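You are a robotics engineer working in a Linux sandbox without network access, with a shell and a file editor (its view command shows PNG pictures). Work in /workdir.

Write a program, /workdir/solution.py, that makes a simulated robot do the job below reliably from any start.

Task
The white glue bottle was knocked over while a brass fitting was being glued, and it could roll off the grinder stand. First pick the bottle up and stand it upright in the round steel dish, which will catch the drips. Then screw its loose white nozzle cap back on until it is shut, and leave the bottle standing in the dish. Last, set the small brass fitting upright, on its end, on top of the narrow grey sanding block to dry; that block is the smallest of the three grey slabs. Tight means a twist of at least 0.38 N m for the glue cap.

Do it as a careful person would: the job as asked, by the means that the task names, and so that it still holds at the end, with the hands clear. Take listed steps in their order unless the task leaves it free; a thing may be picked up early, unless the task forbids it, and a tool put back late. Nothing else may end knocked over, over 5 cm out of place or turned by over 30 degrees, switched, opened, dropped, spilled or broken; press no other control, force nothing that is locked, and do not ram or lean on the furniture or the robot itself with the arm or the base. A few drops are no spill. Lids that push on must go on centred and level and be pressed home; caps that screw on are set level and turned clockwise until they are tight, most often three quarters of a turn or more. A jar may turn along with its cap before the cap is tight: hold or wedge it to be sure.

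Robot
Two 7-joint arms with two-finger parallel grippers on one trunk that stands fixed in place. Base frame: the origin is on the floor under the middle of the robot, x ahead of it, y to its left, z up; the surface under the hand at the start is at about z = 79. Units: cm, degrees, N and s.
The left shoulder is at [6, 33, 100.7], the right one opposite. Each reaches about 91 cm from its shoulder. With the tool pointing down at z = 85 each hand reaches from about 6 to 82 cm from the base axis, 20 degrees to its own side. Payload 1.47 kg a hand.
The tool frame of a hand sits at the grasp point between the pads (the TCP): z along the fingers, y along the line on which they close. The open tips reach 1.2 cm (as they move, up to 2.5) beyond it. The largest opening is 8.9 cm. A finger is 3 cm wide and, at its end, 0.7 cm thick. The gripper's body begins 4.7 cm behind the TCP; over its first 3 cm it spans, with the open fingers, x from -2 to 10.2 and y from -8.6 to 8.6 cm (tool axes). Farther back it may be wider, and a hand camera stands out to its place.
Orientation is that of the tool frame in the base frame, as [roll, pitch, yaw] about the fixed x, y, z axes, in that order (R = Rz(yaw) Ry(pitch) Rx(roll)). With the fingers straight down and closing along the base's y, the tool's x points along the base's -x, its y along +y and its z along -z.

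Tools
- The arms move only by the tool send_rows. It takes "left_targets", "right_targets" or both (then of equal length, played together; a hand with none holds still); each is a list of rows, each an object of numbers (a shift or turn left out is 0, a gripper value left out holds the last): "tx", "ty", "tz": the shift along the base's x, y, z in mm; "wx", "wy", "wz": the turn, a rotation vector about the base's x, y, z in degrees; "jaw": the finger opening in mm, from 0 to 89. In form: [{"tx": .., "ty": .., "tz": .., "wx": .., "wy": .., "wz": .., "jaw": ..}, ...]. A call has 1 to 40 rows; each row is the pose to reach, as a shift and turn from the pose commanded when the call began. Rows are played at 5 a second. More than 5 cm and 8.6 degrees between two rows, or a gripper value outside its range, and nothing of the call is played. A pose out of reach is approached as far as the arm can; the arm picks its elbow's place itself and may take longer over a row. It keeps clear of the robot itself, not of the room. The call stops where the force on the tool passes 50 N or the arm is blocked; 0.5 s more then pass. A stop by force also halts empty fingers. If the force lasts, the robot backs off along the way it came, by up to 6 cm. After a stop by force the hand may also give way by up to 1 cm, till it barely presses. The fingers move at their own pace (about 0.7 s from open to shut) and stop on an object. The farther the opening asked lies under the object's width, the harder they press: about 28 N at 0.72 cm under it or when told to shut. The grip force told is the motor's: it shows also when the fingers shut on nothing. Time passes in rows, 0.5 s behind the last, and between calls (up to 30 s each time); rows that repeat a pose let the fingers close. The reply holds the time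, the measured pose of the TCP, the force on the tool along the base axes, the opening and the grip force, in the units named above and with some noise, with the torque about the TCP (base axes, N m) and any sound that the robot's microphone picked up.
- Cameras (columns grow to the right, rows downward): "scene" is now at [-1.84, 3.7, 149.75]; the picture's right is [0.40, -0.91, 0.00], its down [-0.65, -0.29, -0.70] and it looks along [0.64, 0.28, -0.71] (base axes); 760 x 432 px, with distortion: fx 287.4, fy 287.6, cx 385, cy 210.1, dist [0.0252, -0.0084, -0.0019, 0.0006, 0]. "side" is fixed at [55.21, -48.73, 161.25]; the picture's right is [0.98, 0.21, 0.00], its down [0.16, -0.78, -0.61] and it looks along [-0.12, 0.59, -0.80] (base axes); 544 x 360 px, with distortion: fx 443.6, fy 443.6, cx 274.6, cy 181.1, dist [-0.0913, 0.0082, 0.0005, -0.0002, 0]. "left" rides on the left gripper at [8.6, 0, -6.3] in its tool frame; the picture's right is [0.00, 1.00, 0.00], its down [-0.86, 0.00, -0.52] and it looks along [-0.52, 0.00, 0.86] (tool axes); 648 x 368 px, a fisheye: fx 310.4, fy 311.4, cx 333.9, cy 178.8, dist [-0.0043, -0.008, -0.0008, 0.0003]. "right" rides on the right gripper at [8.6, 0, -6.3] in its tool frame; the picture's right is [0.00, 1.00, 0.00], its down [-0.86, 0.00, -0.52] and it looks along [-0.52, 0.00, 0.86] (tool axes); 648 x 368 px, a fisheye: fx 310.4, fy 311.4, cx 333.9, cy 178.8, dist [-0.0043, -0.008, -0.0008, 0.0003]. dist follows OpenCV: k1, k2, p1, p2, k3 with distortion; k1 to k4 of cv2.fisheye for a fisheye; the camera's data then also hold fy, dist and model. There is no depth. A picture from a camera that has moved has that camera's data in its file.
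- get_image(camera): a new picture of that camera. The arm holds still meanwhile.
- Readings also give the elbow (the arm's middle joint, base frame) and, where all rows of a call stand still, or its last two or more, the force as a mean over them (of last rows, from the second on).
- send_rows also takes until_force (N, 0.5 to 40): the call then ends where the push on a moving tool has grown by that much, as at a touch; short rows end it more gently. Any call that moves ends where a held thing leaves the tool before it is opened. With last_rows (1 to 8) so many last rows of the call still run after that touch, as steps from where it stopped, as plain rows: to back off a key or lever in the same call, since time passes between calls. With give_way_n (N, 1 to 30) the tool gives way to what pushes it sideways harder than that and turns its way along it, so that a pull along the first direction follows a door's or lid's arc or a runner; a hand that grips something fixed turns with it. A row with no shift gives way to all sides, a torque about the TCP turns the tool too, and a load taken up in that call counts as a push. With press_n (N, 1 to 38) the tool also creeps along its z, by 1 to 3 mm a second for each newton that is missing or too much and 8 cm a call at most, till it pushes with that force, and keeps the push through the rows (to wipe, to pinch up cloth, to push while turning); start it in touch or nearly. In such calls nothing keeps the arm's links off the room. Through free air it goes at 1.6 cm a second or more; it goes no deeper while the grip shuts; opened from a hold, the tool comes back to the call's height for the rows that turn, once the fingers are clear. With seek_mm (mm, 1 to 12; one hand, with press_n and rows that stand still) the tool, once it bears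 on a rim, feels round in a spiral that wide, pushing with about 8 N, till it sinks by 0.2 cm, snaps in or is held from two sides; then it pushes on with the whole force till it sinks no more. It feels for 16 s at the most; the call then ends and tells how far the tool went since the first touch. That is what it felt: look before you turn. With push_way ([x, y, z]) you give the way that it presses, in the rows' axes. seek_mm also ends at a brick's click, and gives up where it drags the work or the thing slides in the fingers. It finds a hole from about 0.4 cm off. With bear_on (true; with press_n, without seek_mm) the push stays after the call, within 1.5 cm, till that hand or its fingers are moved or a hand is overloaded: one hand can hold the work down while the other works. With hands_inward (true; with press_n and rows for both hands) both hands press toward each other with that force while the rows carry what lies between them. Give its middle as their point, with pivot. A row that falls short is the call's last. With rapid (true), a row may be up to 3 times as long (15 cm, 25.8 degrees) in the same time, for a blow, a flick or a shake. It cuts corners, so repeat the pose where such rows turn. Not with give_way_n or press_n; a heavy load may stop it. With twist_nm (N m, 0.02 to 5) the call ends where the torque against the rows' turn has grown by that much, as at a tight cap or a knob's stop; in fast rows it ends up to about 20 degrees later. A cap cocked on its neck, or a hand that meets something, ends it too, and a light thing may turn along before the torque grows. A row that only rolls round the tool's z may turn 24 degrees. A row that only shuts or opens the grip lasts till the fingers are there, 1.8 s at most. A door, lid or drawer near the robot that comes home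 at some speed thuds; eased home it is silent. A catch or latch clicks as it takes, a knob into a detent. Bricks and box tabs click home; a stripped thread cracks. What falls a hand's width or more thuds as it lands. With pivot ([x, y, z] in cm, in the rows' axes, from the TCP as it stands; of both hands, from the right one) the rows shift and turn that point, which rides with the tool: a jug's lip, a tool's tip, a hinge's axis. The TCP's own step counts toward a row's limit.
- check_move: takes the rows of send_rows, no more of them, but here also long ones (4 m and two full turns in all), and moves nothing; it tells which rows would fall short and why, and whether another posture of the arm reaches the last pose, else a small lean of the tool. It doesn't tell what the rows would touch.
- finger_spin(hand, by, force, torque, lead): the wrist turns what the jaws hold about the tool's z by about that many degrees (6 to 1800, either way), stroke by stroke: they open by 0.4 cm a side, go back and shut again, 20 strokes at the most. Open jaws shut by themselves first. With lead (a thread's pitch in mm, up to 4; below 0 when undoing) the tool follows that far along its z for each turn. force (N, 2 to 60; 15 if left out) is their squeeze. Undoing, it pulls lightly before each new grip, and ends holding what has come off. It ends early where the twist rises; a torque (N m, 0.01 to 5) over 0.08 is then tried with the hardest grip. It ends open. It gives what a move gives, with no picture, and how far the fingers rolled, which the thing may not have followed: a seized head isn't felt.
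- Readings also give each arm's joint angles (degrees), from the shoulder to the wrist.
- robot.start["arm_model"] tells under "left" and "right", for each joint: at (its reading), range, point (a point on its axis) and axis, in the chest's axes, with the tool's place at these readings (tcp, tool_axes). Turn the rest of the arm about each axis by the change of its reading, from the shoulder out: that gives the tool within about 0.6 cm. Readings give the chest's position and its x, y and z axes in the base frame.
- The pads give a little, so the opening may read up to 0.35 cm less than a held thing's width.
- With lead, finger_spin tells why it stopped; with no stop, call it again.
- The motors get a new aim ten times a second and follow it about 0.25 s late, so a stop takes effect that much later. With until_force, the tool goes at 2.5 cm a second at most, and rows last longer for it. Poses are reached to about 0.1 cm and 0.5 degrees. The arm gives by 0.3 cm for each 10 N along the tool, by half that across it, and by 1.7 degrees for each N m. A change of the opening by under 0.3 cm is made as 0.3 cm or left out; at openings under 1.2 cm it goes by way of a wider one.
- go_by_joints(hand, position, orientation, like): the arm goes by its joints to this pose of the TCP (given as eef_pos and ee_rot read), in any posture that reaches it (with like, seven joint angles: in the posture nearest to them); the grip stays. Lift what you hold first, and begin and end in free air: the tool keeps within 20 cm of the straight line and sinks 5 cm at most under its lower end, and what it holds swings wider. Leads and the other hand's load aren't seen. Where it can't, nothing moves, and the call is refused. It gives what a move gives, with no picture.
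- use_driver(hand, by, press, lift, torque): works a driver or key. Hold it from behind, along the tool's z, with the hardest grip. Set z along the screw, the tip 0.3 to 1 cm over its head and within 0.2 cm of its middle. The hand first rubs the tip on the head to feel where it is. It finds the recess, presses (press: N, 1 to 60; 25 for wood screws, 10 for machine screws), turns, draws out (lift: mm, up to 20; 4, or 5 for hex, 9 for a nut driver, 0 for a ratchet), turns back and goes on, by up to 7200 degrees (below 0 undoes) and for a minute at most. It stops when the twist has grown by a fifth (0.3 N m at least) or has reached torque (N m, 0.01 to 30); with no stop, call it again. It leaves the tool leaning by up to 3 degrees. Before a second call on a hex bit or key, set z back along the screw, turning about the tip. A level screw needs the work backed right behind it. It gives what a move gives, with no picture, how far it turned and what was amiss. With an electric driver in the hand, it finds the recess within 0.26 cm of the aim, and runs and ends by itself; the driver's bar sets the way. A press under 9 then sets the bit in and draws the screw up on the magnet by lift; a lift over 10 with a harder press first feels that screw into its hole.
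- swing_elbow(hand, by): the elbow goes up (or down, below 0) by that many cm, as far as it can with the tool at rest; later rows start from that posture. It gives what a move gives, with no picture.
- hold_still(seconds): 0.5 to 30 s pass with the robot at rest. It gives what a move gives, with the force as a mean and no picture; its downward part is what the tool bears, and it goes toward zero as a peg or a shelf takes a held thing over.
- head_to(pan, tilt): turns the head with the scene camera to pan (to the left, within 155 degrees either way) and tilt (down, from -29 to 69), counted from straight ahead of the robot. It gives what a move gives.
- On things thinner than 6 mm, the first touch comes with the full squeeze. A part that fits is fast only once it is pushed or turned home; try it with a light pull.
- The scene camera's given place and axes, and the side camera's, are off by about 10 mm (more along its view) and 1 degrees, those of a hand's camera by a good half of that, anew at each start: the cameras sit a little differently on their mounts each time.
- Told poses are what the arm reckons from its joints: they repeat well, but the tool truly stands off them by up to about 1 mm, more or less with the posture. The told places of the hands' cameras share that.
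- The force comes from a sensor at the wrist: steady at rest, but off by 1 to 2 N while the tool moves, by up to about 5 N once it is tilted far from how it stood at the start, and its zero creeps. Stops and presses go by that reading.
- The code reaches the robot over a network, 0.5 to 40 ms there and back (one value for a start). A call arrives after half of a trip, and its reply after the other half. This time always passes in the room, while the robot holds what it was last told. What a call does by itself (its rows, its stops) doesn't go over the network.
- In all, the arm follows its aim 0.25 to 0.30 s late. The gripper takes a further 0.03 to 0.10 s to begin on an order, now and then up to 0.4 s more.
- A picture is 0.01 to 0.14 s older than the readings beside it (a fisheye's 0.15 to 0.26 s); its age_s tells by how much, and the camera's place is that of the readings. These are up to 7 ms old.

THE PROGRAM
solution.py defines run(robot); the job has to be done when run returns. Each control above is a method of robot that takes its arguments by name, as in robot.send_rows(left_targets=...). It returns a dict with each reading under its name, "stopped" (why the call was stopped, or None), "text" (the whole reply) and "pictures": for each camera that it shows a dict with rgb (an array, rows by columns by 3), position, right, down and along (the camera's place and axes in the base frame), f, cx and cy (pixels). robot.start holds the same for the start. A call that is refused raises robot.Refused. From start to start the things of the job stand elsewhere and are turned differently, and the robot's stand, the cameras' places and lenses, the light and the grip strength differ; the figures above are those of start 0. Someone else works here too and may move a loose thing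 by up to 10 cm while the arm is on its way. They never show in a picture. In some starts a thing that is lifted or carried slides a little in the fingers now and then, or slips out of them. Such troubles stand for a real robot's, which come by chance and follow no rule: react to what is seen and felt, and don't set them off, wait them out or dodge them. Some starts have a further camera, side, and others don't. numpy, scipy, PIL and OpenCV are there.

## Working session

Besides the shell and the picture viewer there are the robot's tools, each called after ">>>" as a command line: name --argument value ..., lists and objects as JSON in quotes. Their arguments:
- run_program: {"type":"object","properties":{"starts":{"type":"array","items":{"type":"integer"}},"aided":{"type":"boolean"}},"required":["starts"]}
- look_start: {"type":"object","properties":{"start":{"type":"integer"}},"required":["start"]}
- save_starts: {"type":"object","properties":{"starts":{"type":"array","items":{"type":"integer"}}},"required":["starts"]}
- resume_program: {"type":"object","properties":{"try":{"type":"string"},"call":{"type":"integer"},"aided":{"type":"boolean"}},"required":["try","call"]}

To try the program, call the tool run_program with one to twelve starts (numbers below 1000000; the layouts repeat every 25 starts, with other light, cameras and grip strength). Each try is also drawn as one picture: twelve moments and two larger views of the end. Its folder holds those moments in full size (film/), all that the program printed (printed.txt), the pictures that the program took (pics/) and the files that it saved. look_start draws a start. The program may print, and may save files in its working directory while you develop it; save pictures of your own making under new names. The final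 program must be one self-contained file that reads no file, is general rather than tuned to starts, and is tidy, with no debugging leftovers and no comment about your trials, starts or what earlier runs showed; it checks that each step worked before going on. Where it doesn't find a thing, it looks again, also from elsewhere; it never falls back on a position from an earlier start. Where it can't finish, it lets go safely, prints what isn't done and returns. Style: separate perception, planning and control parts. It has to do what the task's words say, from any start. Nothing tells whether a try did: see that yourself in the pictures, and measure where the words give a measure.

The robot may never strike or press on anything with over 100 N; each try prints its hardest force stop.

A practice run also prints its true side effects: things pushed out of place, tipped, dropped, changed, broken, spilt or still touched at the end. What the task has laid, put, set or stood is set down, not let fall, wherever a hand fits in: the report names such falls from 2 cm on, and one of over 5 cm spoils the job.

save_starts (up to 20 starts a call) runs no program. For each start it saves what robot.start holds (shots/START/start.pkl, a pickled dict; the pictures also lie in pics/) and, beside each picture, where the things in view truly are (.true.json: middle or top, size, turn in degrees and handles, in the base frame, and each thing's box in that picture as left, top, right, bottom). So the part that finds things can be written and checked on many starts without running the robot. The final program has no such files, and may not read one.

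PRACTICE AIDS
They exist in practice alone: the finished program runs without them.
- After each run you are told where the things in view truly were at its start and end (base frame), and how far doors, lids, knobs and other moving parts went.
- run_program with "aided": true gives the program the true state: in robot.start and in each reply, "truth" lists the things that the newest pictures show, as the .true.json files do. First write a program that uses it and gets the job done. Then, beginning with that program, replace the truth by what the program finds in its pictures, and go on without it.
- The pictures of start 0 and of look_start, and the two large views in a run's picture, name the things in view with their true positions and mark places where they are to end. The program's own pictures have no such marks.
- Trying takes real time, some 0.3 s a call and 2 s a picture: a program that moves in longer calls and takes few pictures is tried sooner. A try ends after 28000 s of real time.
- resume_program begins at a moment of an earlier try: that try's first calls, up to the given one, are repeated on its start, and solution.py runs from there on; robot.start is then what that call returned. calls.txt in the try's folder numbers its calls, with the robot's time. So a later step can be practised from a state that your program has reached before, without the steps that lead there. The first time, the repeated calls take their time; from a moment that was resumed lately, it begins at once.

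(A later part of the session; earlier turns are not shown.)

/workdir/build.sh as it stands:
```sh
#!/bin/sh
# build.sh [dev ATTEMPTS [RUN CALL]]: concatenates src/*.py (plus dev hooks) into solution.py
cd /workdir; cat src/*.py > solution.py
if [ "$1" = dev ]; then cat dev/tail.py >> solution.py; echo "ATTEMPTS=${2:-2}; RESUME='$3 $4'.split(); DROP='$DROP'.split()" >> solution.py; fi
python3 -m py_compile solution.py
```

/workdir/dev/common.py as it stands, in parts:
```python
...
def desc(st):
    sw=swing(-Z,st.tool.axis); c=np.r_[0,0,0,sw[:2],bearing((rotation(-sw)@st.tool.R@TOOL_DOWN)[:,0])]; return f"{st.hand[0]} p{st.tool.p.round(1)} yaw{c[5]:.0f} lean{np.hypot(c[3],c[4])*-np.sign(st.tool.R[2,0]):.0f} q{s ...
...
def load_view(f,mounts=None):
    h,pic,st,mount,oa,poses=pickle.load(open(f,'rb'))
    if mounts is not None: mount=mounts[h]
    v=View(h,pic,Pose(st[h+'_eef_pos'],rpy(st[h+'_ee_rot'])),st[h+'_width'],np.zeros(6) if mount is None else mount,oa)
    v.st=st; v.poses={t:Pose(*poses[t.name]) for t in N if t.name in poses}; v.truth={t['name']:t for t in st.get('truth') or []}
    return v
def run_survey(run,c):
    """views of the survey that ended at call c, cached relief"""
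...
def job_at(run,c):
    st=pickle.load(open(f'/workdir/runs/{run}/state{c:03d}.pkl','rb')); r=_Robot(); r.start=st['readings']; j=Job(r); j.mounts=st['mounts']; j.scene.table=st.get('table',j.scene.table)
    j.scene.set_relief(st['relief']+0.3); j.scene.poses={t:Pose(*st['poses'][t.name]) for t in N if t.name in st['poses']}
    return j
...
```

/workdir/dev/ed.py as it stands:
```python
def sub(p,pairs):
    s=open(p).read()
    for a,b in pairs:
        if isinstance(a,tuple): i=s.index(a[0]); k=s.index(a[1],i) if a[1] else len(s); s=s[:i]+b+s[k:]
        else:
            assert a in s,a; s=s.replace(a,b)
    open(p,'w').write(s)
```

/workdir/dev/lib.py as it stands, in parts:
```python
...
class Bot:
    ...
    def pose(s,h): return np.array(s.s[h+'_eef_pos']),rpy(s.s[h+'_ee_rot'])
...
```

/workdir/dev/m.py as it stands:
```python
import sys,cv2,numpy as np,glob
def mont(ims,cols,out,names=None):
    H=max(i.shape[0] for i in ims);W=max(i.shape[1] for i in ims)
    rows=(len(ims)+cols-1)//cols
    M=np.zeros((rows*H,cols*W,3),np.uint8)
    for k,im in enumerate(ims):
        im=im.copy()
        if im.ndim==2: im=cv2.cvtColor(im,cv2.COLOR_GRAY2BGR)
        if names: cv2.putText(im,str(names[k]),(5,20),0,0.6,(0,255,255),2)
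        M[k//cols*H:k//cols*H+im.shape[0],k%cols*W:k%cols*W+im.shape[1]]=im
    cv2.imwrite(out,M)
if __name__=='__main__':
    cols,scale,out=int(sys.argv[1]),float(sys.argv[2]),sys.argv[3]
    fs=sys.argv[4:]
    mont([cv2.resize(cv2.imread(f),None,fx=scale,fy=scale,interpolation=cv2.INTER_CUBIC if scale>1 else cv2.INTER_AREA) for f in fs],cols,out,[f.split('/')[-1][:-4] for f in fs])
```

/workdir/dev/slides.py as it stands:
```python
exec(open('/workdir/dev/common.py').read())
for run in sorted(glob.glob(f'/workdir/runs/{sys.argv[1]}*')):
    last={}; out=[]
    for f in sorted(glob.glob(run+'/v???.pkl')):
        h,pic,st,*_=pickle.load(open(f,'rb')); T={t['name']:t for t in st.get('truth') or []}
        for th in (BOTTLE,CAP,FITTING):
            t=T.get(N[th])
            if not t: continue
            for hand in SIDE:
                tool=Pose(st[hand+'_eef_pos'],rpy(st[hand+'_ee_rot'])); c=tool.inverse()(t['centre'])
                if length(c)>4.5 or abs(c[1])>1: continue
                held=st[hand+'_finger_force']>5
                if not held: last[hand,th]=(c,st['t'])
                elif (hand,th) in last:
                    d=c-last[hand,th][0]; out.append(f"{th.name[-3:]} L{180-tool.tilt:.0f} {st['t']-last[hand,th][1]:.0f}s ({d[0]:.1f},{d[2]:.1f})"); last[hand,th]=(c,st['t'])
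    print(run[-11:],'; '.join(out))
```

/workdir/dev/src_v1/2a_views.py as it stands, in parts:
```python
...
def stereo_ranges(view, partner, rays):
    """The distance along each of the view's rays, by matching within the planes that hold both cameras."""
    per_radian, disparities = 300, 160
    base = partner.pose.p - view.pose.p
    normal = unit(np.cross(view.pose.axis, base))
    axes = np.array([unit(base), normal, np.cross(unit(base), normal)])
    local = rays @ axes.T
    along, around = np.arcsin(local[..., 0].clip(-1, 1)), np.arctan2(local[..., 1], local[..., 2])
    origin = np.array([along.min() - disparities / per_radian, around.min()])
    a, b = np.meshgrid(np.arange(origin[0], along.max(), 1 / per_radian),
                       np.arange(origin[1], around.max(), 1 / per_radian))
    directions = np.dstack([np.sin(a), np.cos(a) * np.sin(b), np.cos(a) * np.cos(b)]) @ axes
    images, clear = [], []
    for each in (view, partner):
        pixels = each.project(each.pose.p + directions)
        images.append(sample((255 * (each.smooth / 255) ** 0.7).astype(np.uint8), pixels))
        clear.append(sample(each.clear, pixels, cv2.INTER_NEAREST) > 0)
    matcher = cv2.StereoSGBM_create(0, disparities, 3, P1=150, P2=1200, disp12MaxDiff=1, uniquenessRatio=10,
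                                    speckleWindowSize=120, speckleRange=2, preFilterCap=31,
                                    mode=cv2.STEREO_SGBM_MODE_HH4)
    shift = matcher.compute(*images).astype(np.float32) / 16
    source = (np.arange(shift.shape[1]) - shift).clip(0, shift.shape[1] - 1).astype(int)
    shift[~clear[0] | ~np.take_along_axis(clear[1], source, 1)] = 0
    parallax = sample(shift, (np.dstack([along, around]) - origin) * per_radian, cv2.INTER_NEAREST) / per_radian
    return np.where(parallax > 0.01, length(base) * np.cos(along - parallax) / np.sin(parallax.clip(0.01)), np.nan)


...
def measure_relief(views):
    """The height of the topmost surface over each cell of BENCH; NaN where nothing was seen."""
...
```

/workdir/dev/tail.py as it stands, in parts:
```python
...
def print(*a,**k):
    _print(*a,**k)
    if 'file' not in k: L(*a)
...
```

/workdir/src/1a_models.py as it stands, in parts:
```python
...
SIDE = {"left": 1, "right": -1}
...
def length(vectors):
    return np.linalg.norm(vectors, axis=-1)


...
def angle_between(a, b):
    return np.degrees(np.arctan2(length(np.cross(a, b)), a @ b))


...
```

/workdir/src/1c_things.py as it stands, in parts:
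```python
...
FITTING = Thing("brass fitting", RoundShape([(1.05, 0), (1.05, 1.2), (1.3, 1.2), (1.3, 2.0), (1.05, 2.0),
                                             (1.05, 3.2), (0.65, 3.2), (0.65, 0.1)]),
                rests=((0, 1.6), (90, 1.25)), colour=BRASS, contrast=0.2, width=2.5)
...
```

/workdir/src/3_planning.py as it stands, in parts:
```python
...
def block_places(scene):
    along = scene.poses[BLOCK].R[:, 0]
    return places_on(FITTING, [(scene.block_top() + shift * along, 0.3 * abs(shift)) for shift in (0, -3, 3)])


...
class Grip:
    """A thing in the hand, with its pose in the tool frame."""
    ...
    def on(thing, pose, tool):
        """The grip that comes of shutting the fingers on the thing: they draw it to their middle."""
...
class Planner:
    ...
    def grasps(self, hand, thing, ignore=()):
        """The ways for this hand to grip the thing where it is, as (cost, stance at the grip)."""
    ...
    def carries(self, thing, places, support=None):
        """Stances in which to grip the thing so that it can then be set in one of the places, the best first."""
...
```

```bash
cd /workdir && cat > /tmp/mem2.py <<'E'
exec(open('/workdir/dev/common.py').read())
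import resource
def rss(): return round(resource.getrusage(resource.RUSAGE_SELF).ru_maxrss/1024)
V,H,T=run_survey('020_start11',75)
_sr=stereo_ranges
_c=cv2.StereoSGBM_create
class M:
    def __init__(s,*a,**k): s.m=_c(*a,**k)
    def compute(s,a,b):
        print(a.shape,'before',rss(),end=' '); t=time.process_time(); r=s.m.compute(a,b); print('after',rss(),f'{time.process_time()-t:.2f}',end=' '); return r
cv2.StereoSGBM_create=M
def stereo_ranges(v,p,r):
    t=time.process_time(); x=_sr(v,p,r); print(V.index(v),V.index(p),f'angle {angle_between(p.pose.p-v.pose.p,v.pose.axis):.0f} base {length(p.pose.p-v.pose.p):.1f} valid {np.isfinite(x).mean():.2f} {time.process_time()-t:.2f}'); return x
measure_relief(V); print(rss())
E
python3 /tmp/mem2.py
```

```text
(657, 842, 3) before 1107 after 1107 0.63 0 1 angle 96 base 6.6 valid 0.55 0.90
(651, 836, 3) before 1107 after 1107 0.62 0 2 angle 96 base 13.3 valid 0.39 0.89
(606, 802, 3) before 1107 after 1107 0.57 1 0 angle 88 base 6.6 valid 0.56 0.80
(588, 797, 3) before 1107 after 1107 0.56 1 2 angle 91 base 6.7 valid 0.60 0.81
(627, 807, 3) before 1107 after 1107 0.59 2 1 angle 93 base 6.7 valid 0.60 0.84
(683, 799, 3) before 1107 after 1107 0.66 2 3 angle 84 base 8.1 valid 0.57 0.94
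(715, 797, 3) before 1107 after 1107 0.67 3 13 angle 102 base 4.2 valid 0.68 0.96
(683, 799, 3) before 1107 after 1107 0.65 3 2 angle 96 base 8.1 valid 0.58 0.91
(748, 824, 3) before 1107 after 1107 0.73 4 15 angle 105 base 5.1 valid 0.63 1.01
(631, 810, 3) before 1107 after 1107 0.60 4 5 angle 94 base 7.1 valid 0.64 0.84
(641, 826, 3) before 1107 after 1107 0.59 5 14 angle 94 base 5.1 valid 0.68 0.90
(634, 811, 3) before 1107 after 1107 0.62 5 4 angle 86 base 7.1 valid 0.64 0.88
(609, 800, 3) before 1107 after 1107 0.42 6 7 angle 85 base 6.1 valid 0.60 0.60
(593, 798, 3) before 1107 after 1107 0.42 6 5 angle 94 base 6.1 valid 0.65 0.60
(666, 810, 3) before 1107 after 1107 0.51 7 6 angle 100 base 6.1 valid 0.61 0.71
(1885, 610, 3) before 1107 after 1107 0.93 7 1 angle 161 base 5.9 valid 0.30 1.43
(730, 846, 3) before 1107 after 1107 0.66 8 9 angle 95 base 6.6 valid 0.34 0.97
(1885, 812, 3) before 1107 after 1108 1.27 8 19 angle 127 base 9.7 valid 0.38 2.09
(651, 824, 3) before 1108 after 1108 0.46 9 19 angle 95 base 10.4 valid 0.54 0.65
(872, 782, 3) before 1108 after 1108 0.60 9 8 angle 66 base 6.6 valid 0.33 0.84
(663, 839, 3) before 1108 after 1108 0.47 10 11 angle 97 base 6.6 valid 0.59 0.66
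(656, 833, 3) before 1108 after 1108 0.50 10 12 angle 96 base 13.2 valid 0.48 0.70
(599, 797, 3) before 1108 after 1108 0.40 11 12 angle 91 base 6.6 valid 0.63 0.57
(623, 800, 3) before 1108 after 1108 0.40 11 10 angle 88 base 6.6 valid 0.57 0.58
(621, 810, 3) before 1108 after 1108 0.43 12 11 angle 94 base 6.6 valid 0.64 0.62
(611, 799, 3) before 1108 after 1108 0.45 12 13 angle 84 base 8.0 valid 0.64 0.62
(711, 796, 3) before 1108 after 1108 0.45 13 3 angle 78 base 4.2 valid 0.67 0.67
(611, 799, 3) before 1108 after 1108 0.41 13 12 angle 96 base 8.0 valid 0.66 0.58
(641, 825, 3) before 1108 after 1108 0.60 14 5 angle 86 base 5.1 valid 0.67 0.79
(617, 808, 3) before 1108 after 1108 0.49 14 15 angle 93 base 7.0 valid 0.63 0.75
(746, 824, 3) before 1108 after 1108 0.56 15 4 angle 75 base 5.1 valid 0.58 0.78
(617, 808, 3) before 1108 after 1108 0.55 15 14 angle 87 base 7.0 valid 0.61 0.74
(652, 800, 3) before 1108 after 1108 0.59 16 15 angle 94 base 6.1 valid 0.60 0.83
(666, 797, 3) before 1108 after 1108 0.62 16 17 angle 85 base 6.0 valid 0.60 0.88
(739, 805, 3) before 1108 after 1108 0.54 17 16 angle 100 base 6.0 valid 0.61 0.81
(1885, 573, 3) before 1108 after 1108 1.07 17 11 angle 166 base 5.7 valid 0.34 1.63
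(732, 842, 3) before 1108 after 1108 0.70 18 19 angle 96 base 7.0 valid 0.33 1.01
(1114, 838, 3) before 1108 after 1108 0.85 18 9 angle 118 base 9.3 valid 0.29 1.22
(642, 822, 3) before 1108 after 1108 0.57 19 9 angle 85 base 10.4 valid 0.53 0.81
(897, 767, 3) before 1108 after 1108 0.72 19 18 angle 66 base 7.0 valid 0.34 1.03
1108
```

```bash
cd /workdir && python3 - <<'E'
exec(open('dev/ed.py').read())
sub('src/2a_views.py',[("""    shift = matcher.compute(*images).astype(np.float32) / 16
""","""    bands = zip(*(np.array_split(image, len(image) // 400 + 1) for image in images))   # to save memory
    shift = np.vstack([matcher.compute(*pair) for pair in bands]).astype(np.float32) / 16
""")])
E
python3 /tmp/mem.py
```

```text
start 103.359375
views 20 188.13671875 181.08984375
[ 0.43  0.06  0.15  0.03 -0.   -1.06] 239.29296875 192.44140625 7.394825599
[ 0.75 -0.42  0.5   0.3   0.32 -0.77] 240.77734375 192.4921875 13.266883281
relief 544.48828125 217.671875 59.817490315
scene 544.48828125 217.671875
survey 544.48828125 234.59375 96.714003491
lock [72.8 -3.4 83.7] 0.41/0 ttle [39.4  5.1 82.6] 0.08/90 dish [ 50.1 -14.7  81.1] 0.07/0  cap [ 39.9 -15.   81.1] 0.06/0 ting [50.   0.9 80.6] 0.06/0
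```

```bash
cd /workdir && ./build.sh dev 4
```

```text
(no output)
```

>>> run_program --starts '[16,17,18,20]' --aided true

```text
start 16: the program ran to its end; ended at 356 s after 219 calls; force stops 0; side effects: none; picture: runs/021_start16/film.png
truly, at the start (base frame, cm): wood glue bottle middle [39.3, 5.1, 82.6], turned -90.0 degrees; steel parts dish middle [50.1, -14.8, 81.1], turned -12.0 degrees; brass fitting middle [50.0, 1.0, 80.6], turned -90.0 degrees; grey sanding block middle [73.1, -3.4, 84.0], turned -145.0 degrees; tool rest middle [53.6, -23.5, 88.0], slid to 0.0 (shut 0.0, open 2.2); tool rest clamp knob middle [52.7, -27.1, 87.1], turned to 180.0 degrees (shut 0.0, open 180.0); eye shield middle [62.0, -23.4, 106.1], turned to 0.0 degrees (shut 100.0, open 0.0); fittings box middle [60.2, 11.6, 89.0], turned -57.0 degrees; glue cap middle [40.0, -15.0, 81.1], turned -90.0 degrees; grinding wheel middle [64.2, -23.7, 89.7], turned to 0.0 degrees (shut 0.0, open 360.0); clear fittings pack middle [66.1, 11.1, 86.8], turned -57.0 degrees; belt roller middle [37.9, -45.3, 87.9], turned to 0.0 degrees (shut 0.0, open 360.0); grinder switch middle [55.7, -34.5, 82.1], turned to -14.0 degrees (shut -14.0, open 14.0); concrete paver middle [57.4, 28.7, 81.5], turned -57.0 degrees; grey lapping stone middle [63.5, 32.7, 85.5], turned -31.0 degrees; wide pine packer middle [73.2, -3.2, 80.5], turned -145.0 degrees
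truly, at the end (base frame, cm): wood glue bottle middle [50.3, -15.1, 88.7], turned 129.0 degrees; steel parts dish middle [50.1, -14.8, 81.1], turned -12.0 degrees; brass fitting middle [70.3, -5.3, 87.6], turned -104.0 degrees; grey sanding block middle [73.2, -3.4, 84.0], turned -145.0 degrees; belt roller middle [37.9, -45.3, 87.9], turned to 0.0 degrees (shut 0.0, open 360.0); glue cap middle [50.3, -15.1, 99.2], turned 114.0 degrees; tool rest clamp knob middle [52.7, -27.1, 87.1], turned to 180.0 degrees (shut 0.0, open 180.0); tool rest middle [53.6, -23.5, 88.0], slid to 0.0 (shut 0.0, open 2.2); rusty steel wedge middle [51.5, 59.0, 90.7], turned -12.0 degrees; eye shield middle [62.0, -23.4, 106.1], turned to 0.0 degrees (shut 100.0, open 0.0); grinder switch middle [55.7, -34.5, 82.1], turned to -14.0 degrees (shut -14.0, open 14.0); quench pot middle [42.0, -65.0, 83.5], turned -90.0 degrees
truly, parts that move: tool rest slides from 0 (shut) to 22 (open) mm: 0 at the start, 0 to 0 on the way, 0 at the end; tool rest clamp knob turns from 0 (shut) to 180 (open) degrees: 180 at the start, 180 to 180 on the way, 180 at the end; eye shield turns from 100 (shut) to 0 (open) degrees: 0 at the start, 0 to 0 on the way, 0 at the end; grinding wheel turns from 0 (shut) to 360 (open) degrees: 0 at the start, 0 to 0 on the way, 0 at the end; belt roller turns from 0 (shut) to 360 (open) degrees: 0 at the start, 0 to 0 on the way, 0 at the end; grinder switch turns from -14 (shut) to 14 (open) degrees: -14 at the start, -14 to -14 on the way, -14 at the end
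done: stand the glue bottle in the dish
cap tightened to 0.57 N m
done: screw the cap on
done: stand the brass fitting on the block

start 17: the program ran to its end; ended at 630 s after 419 calls; force stops 0; side effects: brass nipple tipped; brass nipple was dropped, not set down; picture: runs/021_start17/film.png
truly, at the start (base frame, cm): wood glue bottle middle [39.3, 10.1, 82.6], turned -90.0 degrees; steel parts dish middle [50.0, -5.7, 81.1], turned -11.0 degrees; brass fitting middle [50.0, 6.0, 80.6], turned -90.0 degrees; grey sanding block middle [73.2, 1.6, 84.0], turned -145.0 degrees; eye shield middle [62.0, -18.4, 106.1], turned to 0.0 degrees (shut 100.0, open 0.0); tool rest middle [53.6, -18.5, 88.0], slid to 0.0 (shut 0.0, open 2.2); tool rest clamp knob middle [52.7, -22.1, 87.1], turned to 180.0 degrees (shut 0.0, open 180.0); fittings box middle [60.2, 16.6, 89.0], turned -57.0 degrees; glue cap middle [40.0, -10.0, 81.1], turned -90.0 degrees; belt roller middle [37.9, -40.3, 87.9], turned to 0.0 degrees (shut 0.0, open 360.0); grinding wheel middle [64.2, -18.7, 89.7], turned to 0.0 degrees (shut 0.0, open 360.0); clear fittings pack middle [66.1, 16.1, 86.8], turned -57.0 degrees; grinder switch middle [55.7, -29.5, 82.1], turned to -14.0 degrees (shut -14.0, open 14.0); concrete paver middle [57.4, 33.7, 81.5], turned -57.0 degrees; grey lapping stone middle [63.5, 37.7, 85.5], turned -31.0 degrees
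truly, at the end (base frame, cm): wood glue bottle middle [49.5, -5.9, 88.7], turned 141.0 degrees; steel parts dish middle [50.0, -5.7, 81.1], turned -11.0 degrees; brass fitting middle [66.4, -11.6, 80.2], turned 152.0 degrees; grey sanding block middle [73.2, 1.7, 84.0], turned -145.0 degrees; belt roller middle [37.9, -40.3, 87.9], turned to 0.0 degrees (shut 0.0, open 360.0); tool rest clamp knob middle [52.7, -22.1, 87.1], turned to 180.0 degrees (shut 0.0, open 180.0); quench pot middle [42.0, -60.0, 83.5], turned -90.0 degrees; tool rest middle [53.6, -18.5, 88.0], slid to 0.0 (shut 0.0, open 2.2); glue cap middle [49.5, -5.9, 99.2], turned 11.0 degrees; eye shield middle [62.0, -18.4, 106.1], turned to 0.0 degrees (shut 100.0, open 0.0); rusty steel wedge middle [51.5, 64.0, 90.7], turned -12.0 degrees
truly, parts that move: eye shield turns from 100 (shut) to 0 (open) degrees: 0 at the start, 0 to 0 on the way, 0 at the end; tool rest slides from 0 (shut) to 22 (open) mm: 0 at the start, 0 to 0 on the way, 0 at the end; tool rest clamp knob turns from 0 (shut) to 180 (open) degrees: 180 at the start, 180 to 180 on the way, 180 at the end; belt roller turns from 0 (shut) to 360 (open) degrees: 0 at the start, 0 to 0 on the way, 0 at the end; grinding wheel turns from 0 (shut) to 360 (open) degrees: 0 at the start, 0 to 0 on the way, 0 at the end; grinder switch turns from -14 (shut) to 14 (open) degrees: -14 at the start, -14 to -14 on the way, -14 at the end
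done: stand the glue bottle in the dish
cap tightened to 0.51 N m
done: screw the cap on
setback: the brass fitting is not in the left hand
setback: there is no clear way to a grip
setback: there is no clear way to a grip
setback: there is no clear way to a grip
not done: stand the brass fitting on the block

start 18: the program ran to its end; ended at 357 s after 216 calls; force stops 0; side effects: none; picture: runs/021_start18/film.png
truly, at the start (base frame, cm): wood glue bottle middle [44.3, 5.1, 82.6], turned -90.0 degrees; steel parts dish middle [57.0, -14.1, 81.1], turned 0.0 degrees; brass fitting middle [55.0, 1.0, 80.6], turned -90.0 degrees; grey sanding block middle [78.1, -3.4, 84.0], turned -145.0 degrees; tool rest middle [58.6, -23.5, 88.0], slid to 0.0 (shut 0.0, open 2.2); glue cap middle [45.0, -15.0, 81.1], turned -90.0 degrees; tool rest clamp knob middle [57.7, -27.1, 87.1], turned to 180.0 degrees (shut 0.0, open 180.0); eye shield middle [67.0, -23.4, 106.1], turned to 0.0 degrees (shut 100.0, open 0.0); grinding wheel middle [69.2, -23.7, 89.7], turned to 0.0 degrees (shut 0.0, open 360.0); belt roller middle [42.9, -45.3, 87.9], turned to 0.0 degrees (shut 0.0, open 360.0); grinder switch middle [60.7, -34.5, 82.1], turned to -14.0 degrees (shut -14.0, open 14.0); fittings box middle [65.2, 11.6, 89.0], turned -57.0 degrees; concrete paver middle [62.4, 28.7, 81.5], turned -57.0 degrees; clear fittings pack middle [71.1, 11.1, 86.8], turned -57.0 degrees; grey lapping stone middle [68.5, 32.7, 85.5], turned -31.0 degrees
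truly, at the end (base frame, cm): wood glue bottle middle [57.0, -14.2, 88.7], turned 141.0 degrees; steel parts dish middle [57.0, -14.1, 81.1], turned 0.0 degrees; brass fitting middle [75.6, -5.0, 87.6], turned -65.0 degrees; grey sanding block middle [78.1, -3.4, 84.0], turned -145.0 degrees; belt roller middle [42.9, -45.3, 87.9], turned to 0.0 degrees (shut 0.0, open 360.0); glue cap middle [57.0, -14.2, 99.2], turned -19.0 degrees; tool rest clamp knob middle [57.7, -27.1, 87.1], turned to 180.0 degrees (shut 0.0, open 180.0)
truly, parts that move: tool rest slides from 0 (shut) to 22 (open) mm: 0 at the start, 0 to 0 on the way, 0 at the end; tool rest clamp knob turns from 0 (shut) to 180 (open) degrees: 180 at the start, 180 to 180 on the way, 180 at the end; eye shield turns from 100 (shut) to 0 (open) degrees: 0 at the start, 0 to 0 on the way, 0 at the end; grinding wheel turns from 0 (shut) to 360 (open) degrees: 0 at the start, 0 to 0 on the way, 0 at the end; belt roller turns from 0 (shut) to 360 (open) degrees: 0 at the start, 0 to 0 on the way, 0 at the end; grinder switch turns from -14 (shut) to 14 (open) degrees: -14 at the start, -14 to -14 on the way, -14 at the end
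done: stand the glue bottle in the dish
cap tightened to 0.51 N m
done: screw the cap on
done: stand the brass fitting on the block

start 20: the program ran to its end; ended at 573 s after 387 calls; force stops 0; side effects: glue bottle on the floor; glue bottle/cap on the floor; picture: runs/021_start20/film.png
truly, at the start (base frame, cm): wood glue bottle middle [44.3, 10.1, 82.6], turned -90.0 degrees; steel parts dish middle [57.1, -9.4, 81.1], turned -84.0 degrees; brass fitting middle [55.0, 6.0, 80.6], turned -90.0 degrees; grey sanding block middle [78.2, 1.6, 84.0], turned -145.0 degrees; tool rest middle [58.6, -18.5, 88.0], slid to 0.0 (shut 0.0, open 2.2); eye shield middle [67.0, -18.4, 106.1], turned to 0.0 degrees (shut 100.0, open 0.0); tool rest clamp knob middle [57.7, -22.1, 87.1], turned to 180.0 degrees (shut 0.0, open 180.0); glue cap middle [45.0, -10.0, 81.1], turned -90.0 degrees; grinding wheel middle [69.2, -18.7, 89.7], turned to 0.0 degrees (shut 0.0, open 360.0); belt roller middle [42.9, -40.3, 87.9], turned to 0.0 degrees (shut 0.0, open 360.0); grinder switch middle [60.7, -29.5, 82.1], turned to -14.0 degrees (shut -14.0, open 14.0); fittings box middle [65.2, 16.6, 89.0], turned -57.0 degrees; concrete paver middle [62.4, 33.7, 81.5], turned -57.0 degrees; clear fittings pack middle [71.1, 16.1, 86.8], turned -57.0 degrees; orange rag middle [82.4, -10.2, 83.1], its own corners [[73.6, -5.3, 79.5], [72.3, -14.6, 79.2], [93.5, -18.3, 80.3], [92.2, 2.5, 81.0]], 49% lying open; wide pine packer middle [78.2, 1.8, 80.5], turned -145.0 degrees
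truly, at the end (base frame, cm): wood glue bottle middle [78.6, 40.9, 3.6], turned 45.0 degrees; steel parts dish middle [56.6, -11.4, 81.1], turned -79.0 degrees; brass fitting middle [55.0, 6.0, 80.6], turned -90.0 degrees; grey sanding block middle [78.2, 1.6, 84.0], turned -145.0 degrees; belt roller middle [42.9, -40.3, 87.9], turned to 0.0 degrees (shut 0.0, open 360.0); quench pot middle [47.0, -60.0, 83.5], turned -90.0 degrees
truly, parts that move: tool rest slides from 0 (shut) to 22 (open) mm: 0 at the start, 0 to 0 on the way, -0 at the end; eye shield turns from 100 (shut) to 0 (open) degrees: 0 at the start, 0 to 0 on the way, 0 at the end; tool rest clamp knob turns from 0 (shut) to 180 (open) degrees: 180 at the start, 180 to 180 on the way, 180 at the end; grinding wheel turns from 0 (shut) to 360 (open) degrees: 0 at the start, 0 to 0 on the way, 0 at the end; belt roller turns from 0 (shut) to 360 (open) degrees: 0 at the start, 0 to 0 on the way, 0 at the end; grinder switch turns from -14 (shut) to 14 (open) degrees: -14 at the start, -14 to -14 on the way, -14 at the end
done: stand the glue bottle in the dish
setback: the right hand did not get through its move: it fell short
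setback: the glue bottle was not found
setback: the glue bottle was not found
setback: the glue bottle was not found
not done: stand the glue bottle in the dish; screw the cap on; stand the brass fitting on the block
```

```bash
cd /workdir && cut -c1-200 runs/021_start20/log.txt | head -80; python3 dev/slides.py 021
```

```text
76s c75 survey 145s lock [77.5  1.6 83.9] 0 ttle [44.4 10.1 82.6] 90 dish [57.1 -9.3 81.1] 0  cap [ 45.  -10.   81.1] 0 ting [55.   6.  80.6] 0
76s c75 MISSED sanding block [78.2, 1.6, 84.0] 0
76s c75 STEP stand_bottle
114s c80 travel right [45.1 10.1 92.3] yaw-0 lean-21 8s True [  34   38   13   70    7   87 -136] off 1
115s c82 find glue bottle right True [0.78, 0.76] err [0.14 0.13 0.06] tilt 90.0/90 true [44.3, 10.1, 82.6]
122s c86 still glue bottle True [0.92, 0.88] err [0.14 0.13 0.06] tilt 90.0/90 true [44.3, 10.1, 82.6]
132s c92 travel right [56.8 -8.8 94.4] yaw-60 lean69 9s True [ 39  35  12  92 -68  96 -48] off 1
146s c99 travel left [ 60.7 -11.5 108.9] yaw150 lean-20 15s True [36 34  7 56 -9 70 13] off 2
147s c101 find steel dish left True [0.65, 0.63] err [-0.03 -0.06  0.01] tilt 0.0/0 true [57.1, -9.4, 81.1]
148s c103 grip glue bottle [0.68, 0.67, 0.67] [8.21 0.06 3.52] [-0.95 -0.   -0.33] 7.12 28.8 err [-0.01  0.05  0.18] tilt 1.9/0 true [57.1, -9.4, 93.6]
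162s c106 stop stopped in ro the force on the tool change [('right', [56.69, -8.95, 89.59], [-0.2, -0.7, -5.0])]
182s c117 travel right [ 41.4  -9.5 109.1] yaw0 lean-0 5s True [  26  -10    6  108    1   82 -148] off 1
183s c119 find glue bottle right True [0.79, 0.77] err [0.04 0.08 0.02] tilt 0.0/0 true [57.1, -9.9, 88.7]
184s c121 find steel dish right True [0.57, 0.54] err [0.   0.08 0.01] tilt 0.0/0 true [57.1, -9.4, 81.1]
184s c121 done: stand the glue bottle in the dish
184s c121 STEP close_bottle
196s c123 travel right [ 45.  -10.   90.8] yaw-45 lean-0 1s True [  23    1    7  126    0   53 -104] off 3
197s c125 find glue cap right True [0.76, 0.76] err [ 0.02  0.04 -0.  ] tilt 0.0/0 true [45.0, -10.0, 81.1]
204s c129 still glue cap True [0.78, 0.77] err [ 0.02  0.04 -0.  ] tilt 0.0/0 true [45.0, -10.0, 81.1]
211s c134 travel right [ 57.1  -9.8 104.8] yaw-30 lean-0 4s True [  23   17    2   82   -1   81 -125] off 1
220s c138 travel left [54.9 -1.5 94.5] yaw-75 lean62 11s True [ 23  13   1 121  94  43  54] off 1
221s c140 find glue bottle left True [0.77, 0.76] err [0.03 0.28 0.02] tilt 0.0/0 true [57.1, -9.9, 88.7]
227s c144 still glue bottle True [0.86, 0.86] err [0.03 0.28 0.02] tilt 0.0/0 true [57.1, -9.9, 88.7]
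230s c148 grip glue cap [0.74, 0.73, 0.73] [-0.01  0.08  2.78] [ 0. -0. -1.] 3.56 27.1 err [0.03 0.08 0.02] tilt 0.1/0 true [57.2, -9.8, 104.1]
230s c148 aim [0.58] [57.17 -9.8  97.1 ] [57.1, -9.9, 88.7]
240s c151 stop stopped in ro the force on the tool change [('right', [57.07, -9.87, 100.1], [-0.3, -0.1, 0.4])]
245s c154 holds False -0.13 [2.86, -0.31, -2.23]
246s c155 setback: the right hand did not get through its move: it fell short
269s c170 travel right [ 45.  -10.   85.8] yaw-45 lean-0 8s True [  29    6    1  129    0   45 -104] off 7
271s c172 stop stopped in ro the force on the tool change [('right', [45.15, -10.04, 85.42], [-0.8, 0.0, -2.4])]
272s c173 stop stopped in ro the force on the tool change [('right', [45.23, -10.06, 85.49], [-0.8, -0.6, -1.8])]
293s c193 travel left [ 42.5  -4.  115. ] yaw0 lean28 2s True [  36   -6   17  101  -22   69 -121] off 6
343s c247 survey 60s lock [77.5  1.6 83.8] 0 dish [ 56.5 -11.3  81.1] 0  cap [ 60.4 -14.4  81.7] 120 ting [55.   6.  80.6] 0
343s c247 MISSED glue bottle [78.6, 40.9, 3.6] 90
343s c247 MISSED sanding block [78.2, 1.6, 84.0] 0
343s c247 STEP stand_bottle
343s c247 setback: the glue bottle was not found
438s c315 survey 62s lock [77.6  1.6 83.8] 0 dish [ 56.6 -11.3  81.1] 0 ting [55.   6.  80.6] 0
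438s c315 MISSED glue bottle [78.6, 40.9, 3.6] 90
438s c315 MISSED sanding block [78.2, 1.6, 84.0] 0
438s c315 STEP stand_bottle
438s c315 setback: the glue bottle was not found
538s c385 survey 69s lock [77.6  1.6 83.8] 0 dish [ 56.5 -11.3  81.1] 0 ting [55.   6.  80.6] 0
538s c385 MISSED glue bottle [78.6, 40.9, 3.6] 90
538s c385 MISSED sanding block [78.2, 1.6, 84.0] 0
538s c385 STEP stand_bottle
538s c385 setback: the glue bottle was not found
573s c387 not done: stand the glue bottle in the dish; screw the cap on; stand the brass fitting on the block
573s c387 end, real 1106
021_start16 tle L69 21s (0.1,0.3); tle L69 2s (-0.0,-0.0); cap L0 20s (0.0,0.0); cap L0 6s (-0.0,-0.0); tle L62 3s (0.0,0.0); cap L0 3s (-0.0,0.0); ing L25 12s (0.0,-0.1)
021_start17 tle L69 21s (0.0,-0.0); tle L69 1s (0.0,-0.0); cap L0 19s (-0.0,-0.0); cap L0 7s (0.1,-0.0); tle L69 3s (0.0,0.0); cap L0 3s (0.0,0.0)
021_start18 tle L69 21s (0.7,0.6); tle L69 1s (-0.0,0.0); cap L0 17s (0.0,0.3); cap L0 7s (0.0,0.0); tle L69 3s (0.0,0.0); cap L0 3s (0.0,0.0); ing L25 12s (-0.0,-0.1)
021_start20 tle L69 25s (-0.0,-0.0); tle L69 1s (0.0,0.0); cap L0 17s (0.0,0.1); cap L0 6s (0.0,0.0); tle L62 3s (0.0,-0.0); cap L0 3s (0.0,-0.0)
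```

View /workdir/runs/021_start20/film.png

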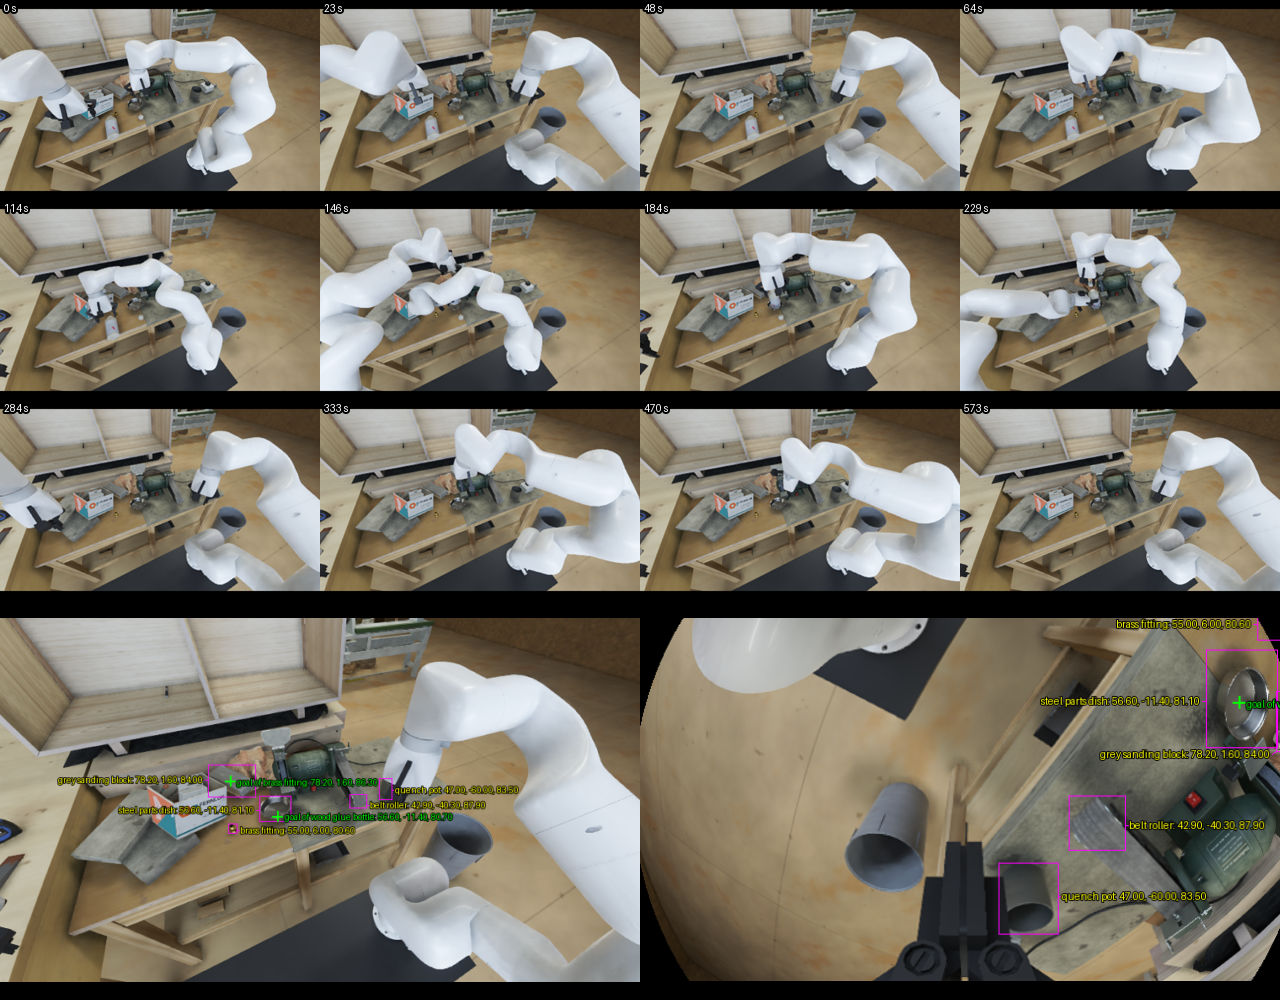

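```bash
cd /workdir && cut -c1-200 runs/021_start17/log.txt | tail -32; grep -h holds runs/0*/log.txt | awk '{print $4,$5,$8}' | tr '\n' ';'
```

```text
221s c144 still glue bottle True [0.69, 0.68] err [-0.15 -0.07 -0.01] tilt 0.0/0 true [49.6, -5.9, 88.7]
224s c148 grip glue cap [0.65, 0.64, 0.64] [0.06 0.07 2.79] [-0.01 -0.01 -1.  ] 3.6 24.4 err [ 0.01 -0.2   0.01] tilt 1.5/1 true [49.7, -5.9, 104.1]
224s c148 aim [0.71] [49.59 -6.02 97.06] [49.6, -5.9, 88.7]
233s c151 stop stopped in ro the force on the tool change [('right', [49.54, -5.99, 100.16], [0.0, -0.1, 0.6])]
240s c155 holds True 0.16 [-0.92, 0.82, -6.83]
246s c158 regrip [ 49.54  -5.89 100.08] [1.0, -0.7, 0.8] 3.55
254s c162 regrip [ 49.51  -5.92 100.06] [1.1, -0.8, 0.6] 3.55
262s c166 regrip [ 49.51  -5.88 100.03] [1.3, -0.7, 0.8] 3.55
264s c167 stop stopped in ro the torque grew by the amoun [('right', [49.5, -5.85, 100.0], [0.9, 0.3, 0.6])]
267s c170 regrip [49.52 -5.86 99.89] [-0.3, -0.2, 0.3] 3.6
275s c180 cap tightened to 0.51 N m
275s c180 twists [0.   0.   0.   0.   0.31 0.36 0.42 0.41 0.31 0.36 0.42 0.45 0.49 0.51]
283s c186 find glue bottle right True [0.82, 0.82] err [ 0.05 -0.02  0.01] tilt 0.2/0 true [49.5, -5.9, 88.7]
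284s c188 find glue cap right True [0.61, 0.61] err [ 0.04 -0.1   0.01] tilt 0.1/0 true [49.5, -5.9, 99.2]
284s c188 done: screw the cap on
284s c188 STEP stand_fitting
320s c197 travel left [49.9  6.  90.9] yaw-15 lean15 6s True [  19    4   14  127  -10   35 -155] off 7
321s c199 find brass fitting left True [0.77, 0.77] err [ 0.05  0.05 -0.  ] tilt 0.0/0 true [50.0, 6.0, 80.6]
328s c203 still brass fitting True [0.64, 0.44] err [ 0.05  0.05 -0.  ] tilt 0.0/0 true [50.0, 6.0, 80.6]
335s c207 stop stopped (left the held thing left the tool []
335s c207 setback: the brass fitting is not in the left hand
405s c279 survey 69s lock [73.   1.5 83.6] 0 ttle [49.5 -5.9 88.8] 0 dish [50.  -5.8 81.1] 0  cap [49.6 -5.9 99.1] 0 ting [ 66.6 -11.8  80.3] 90
405s c279 STEP stand_fitting
405s c279 setback: there is no clear way to a grip
500s c347 survey 68s lock [72.9  1.5 83.6] 0 ttle [49.4 -6.  88.8] 0 dish [50.  -5.8 81.1] 0  cap [49.6 -5.9 99.1] 0 ting [ 66.7 -11.9  80.3] 90
500s c347 STEP stand_fitting
500s c347 setback: there is no clear way to a grip
596s c417 survey 68s lock [73.   1.5 83.6] 0 ttle [49.5 -5.9 88.8] 0 dish [50.  -5.7 81.1] 0  cap [49.6 -5.9 99.1] 0 ting [ 66.5 -11.8  80.3] 90
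596s c417 STEP stand_fitting
596s c417 setback: there is no clear way to a grip
630s c419 not done: stand the brass fitting on the block
630s c419 end, real 1283
True -0.05 -7.12];True -0.08 -6.73];True 0.09 -5.42];True -0.55 -6.28];True 0.02 -6.28];True 0.05 -7.8];True 0.17 -4.95];True -0.12 -6.27];True -0.42 -7.73];True -0.93 -7.9];True -0.12 -7.44];True -0.28 -3.85];True -0.61 -7.71];True 0.87 -2.39];True 0.21 -2.49];True -0.51 -3.24];True 0.46 -3.63];True -0.28 -5.23];True 0.2 -6.93];True -0.25 -7.41];True -0.23 -5.36];True 0.08 -6.43];True 0.16 -6.83];True 0.45 -7.45];False -0.13 -2.23];
```

View /workdir/runs/021_start17/film.png

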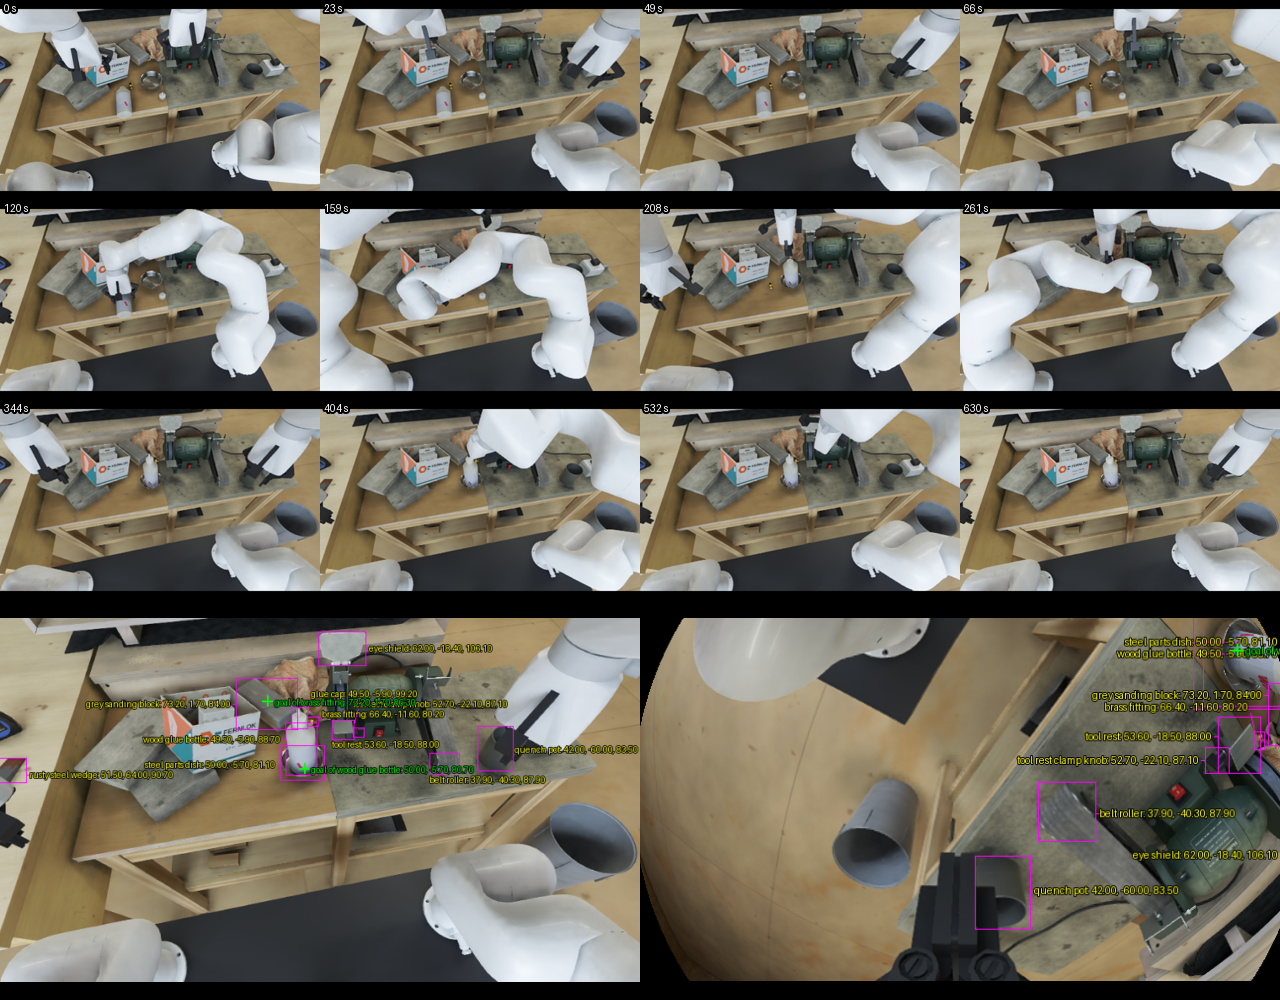

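```bash
cd /workdir && sed -n 195,212p runs/021_start17/calls.txt; ls runs/021_start17/ | tr '\n' ' '; ls runs/021_start17/film; cat > /tmp/a.py <<'E'
exec(open('/workdir/dev/common.py').read())
j=job_at('021_start17',188); pl=j.planner; S=j.scene
t=time.time(); C=pl.carries(FITTING,block_places(S)); print(time.time()-t)
for s in C[:10]:
    g=Grip.on(FITTING,S.poses[FITTING],s.tool); print(desc(s),g.pose.p,g.pose.axis)
for h in SIDE:
  print(h)
  for c,s in pl.grasps(h,FITTING)[:12]: print(round(c,2),desc(s))
v=load_view('runs/021_start17/v203.pkl'); w=load_view('runs/021_start17/v199.pkl')
cv2.imwrite('/tmp/a.png',np.vstack([w.rgb,v.rgb])[...,::-1])
E
python3 /tmp/a.py
```

```text
195 317.9 s go_by_joints
196 319.2 s go_by_joints
197 320.4 s send_rows
198 321.4 s hold_still
199 321.4 s get_image
200 322.3 s send_rows
201 326.7 s send_rows
202 327.7 s hold_still
203 327.7 s get_image
204 329.1 s send_rows
205 331.5 s send_rows
206 333.7 s send_rows
207 335.1 s go_by_joints
208 337.2 s go_by_joints
209 339.2 s go_by_joints
210 340.5 s go_by_joints
211 341.5 s send_rows
212 343.3 s go_by_joints
calls.txt film film.png log.txt pics printed.txt scene.pkl scene076.pkl scene279.pkl scene347.pkl scene417.pkl solution.py state076.pkl state118.pkl state188.pkl state279.pkl state347.pkl state417.pkl v011.pkl v014.pkl v017.pkl v020.pkl v023.pkl v026.pkl v029.pkl v032.pkl v035.pkl v039.pkl v048.pkl v051.pkl v054.pkl v057.pkl v060.pkl v063.pkl v066.pkl v069.pkl v072.pkl v076.pkl v082.pkl v086.pkl v100.pkl v102.pkl v116.pkl v118.pkl v123.pkl v127.pkl v140.pkl v144.pkl v148.pkl v186.pkl v188.pkl v199.pkl v203.pkl v215.pkl v218.pkl v221.pkl v224.pkl v227.pkl v230.pkl v233.pkl v236.pkl v239.pkl v243.pkl v251.pkl v254.pkl v257.pkl v260.pkl v263.pkl v266.pkl v269.pkl v272.pkl v275.pkl v279.pkl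 v285.pkl v288.pkl v291.pkl v294.pkl v297.pkl v300.pkl v303.pkl v306.pkl v309.pkl v313.pkl v319.pkl v322.pkl v325.pkl v328.pkl v331.pkl v334.pkl v337.pkl v340.pkl v343.pkl v347.pkl v354.pkl v357.pkl v360.pkl v363.pkl v366.pkl v369.pkl v372.pkl v375.pkl v378.pkl v382.pkl v389.pkl v392.pkl v395.pkl v398.pkl v401.pkl v404.pkl v407.pkl v410.pkl v413.pkl v417.pkl 00_0s.png
01_23s.png
02_49s.png
03_66s.png
04_120s.png
05_159s.png
06_208s.png
07_261s.png
08_344s.png
09_404s.png
10_532s.png
11_630s.png
9.056315183639526
l p[49.9  6.  81.9] yaw-15 lean15 q[  28   14    4  131  -15   21 -150] [0.63 0.   2.85] [-0.26  0.   -0.97]
l p[49.8  6.  82. ] yaw-15 lean25 q[  30   13   -1  136  -42    8 -126] [1.04 0.   2.84] [-0.42  0.   -0.91]
l p[49.9  5.9 81.9] yaw45 lean15 q[ 29  20   8 119 -27  42 -79] [0.63 0.   2.85] [-0.26  0.   -0.97]
r p[49.9  6.  81.9] yaw-15 lean15 q[  36   29   10  107  -28   41 -100] [0.63 0.   2.85] [-0.26  0.   -0.97]
l p[49.9  5.9 81.9] yaw30 lean15 q[ 28  18   7 123 -27  36 -93] [0.63 0.   2.85] [-0.26  0.   -0.97]
l p[49.8  6.  82. ] yaw0 lean25 q[  28   14    3  133  -50   18 -103] [1.04 0.   2.84] [-0.42  0.   -0.91]
r p[49.8  6.1 82. ] yaw150 lean-25 q[ 38  31  12 103 -42  50 108] [-1.04  0.    2.84] [ 0.42  0.   -0.91]
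l p[49.9  6.  81.9] yaw0 lean15 q[  28   15    5  129  -22   25 -128] [0.63 0.   2.85] [-0.26  0.   -0.97]
l p[49.9  5.9 81.9] yaw15 lean15 q[  28   16    6  126  -26   30 -109] [0.63 0.   2.85] [-0.26  0.   -0.97]
l p[49.8  6.1 82. ] yaw150 lean-25 q[ 29  13   1 140  -9   2   9] [-1.04  0.    2.84] [ 0.42  0.   -0.91]
left
2.53 l p[49.9  6.  81.9] yaw-15 lean15 q[  28   14    4  131  -15   21 -150]
3.14 l p[49.9  5.9 81.9] yaw45 lean15 q[ 29  20   8 119 -27  42 -79]
3.25 l p[49.9  5.9 81.9] yaw30 lean15 q[ 28  18   7 123 -27  36 -93]
3.27 l p[49.8  6.  82. ] yaw-15 lean25 q[  30   13   -1  136  -42    8 -126]
3.34 l p[49.9  6.  81.9] yaw0 lean15 q[  28   15    5  129  -22   25 -128]
3.69 l p[49.9  5.9 81.9] yaw15 lean15 q[  28   16    6  126  -26   30 -109]
3.81 l p[49.8  6.  82. ] yaw0 lean25 q[  28   14    3  133  -50   18 -103]
4.35 l p[49.6  6.1 82. ] yaw-15 lean35 q[ 34  14  -8 132 -98   5 -71]
4.46 l p[49.6  6.  82. ] yaw0 lean35 q[ 22  14  11 133 -84  20 -71]
4.46 l p[49.6  6.  82. ] yaw180 lean-35 q[ 22  14  11 133 -84  20 109]
4.49 l p[49.6  6.1 82. ] yaw165 lean-35 q[ 34  14  -8 132 -98   5 109]
4.51 l p[49.8  6.1 82. ] yaw150 lean-25 q[ 29  13   1 140  -9   2   9]
right
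2.48 r p[49.9  6.  81.9] yaw-15 lean15 q[  36   29   10  107  -28   41 -100]
2.62 r p[49.8  6.  82. ] yaw-15 lean25 q[ 37  28  11 110 -45  40 -84]
2.9 r p[49.6  6.1 82. ] yaw-15 lean35 q[ 38  28  14 111 -62  43 -68]
3.04 r p[49.6  6.1 82. ] yaw165 lean-35 q[ 38  28  14 111 -62  43 112]
3.19 r p[49.7  6.2 82. ] yaw150 lean-35 q[ 40  32  15 103 -55  55 119]
3.19 r p[49.7  6.2 82. ] yaw-30 lean35 q[ 40  32  15 103 -55  55 -61]
3.36 r p[49.9  6.  81.9] yaw0 lean15 q[  35   27    9  110  -26   35 -117]
3.42 r p[49.8  6.1 82. ] yaw150 lean-25 q[ 38  31  12 103 -42  50 108]
3.42 r p[49.8  6.1 82. ] yaw-30 lean25 q[ 38  31  12 103 -42  50 -72]
3.49 r p[49.9  6.  81.9] yaw-30 lean15 q[ 37  31  11 102 -28  47 -85]
3.56 r p[49.9  5.9 81.9] yaw30 lean15 q[  34   25    8  115  -14   26 -157]
3.74 r p[49.8  6.  82. ] yaw0 lean25 q[ 37  25   9 115 -46  29 -98]
```

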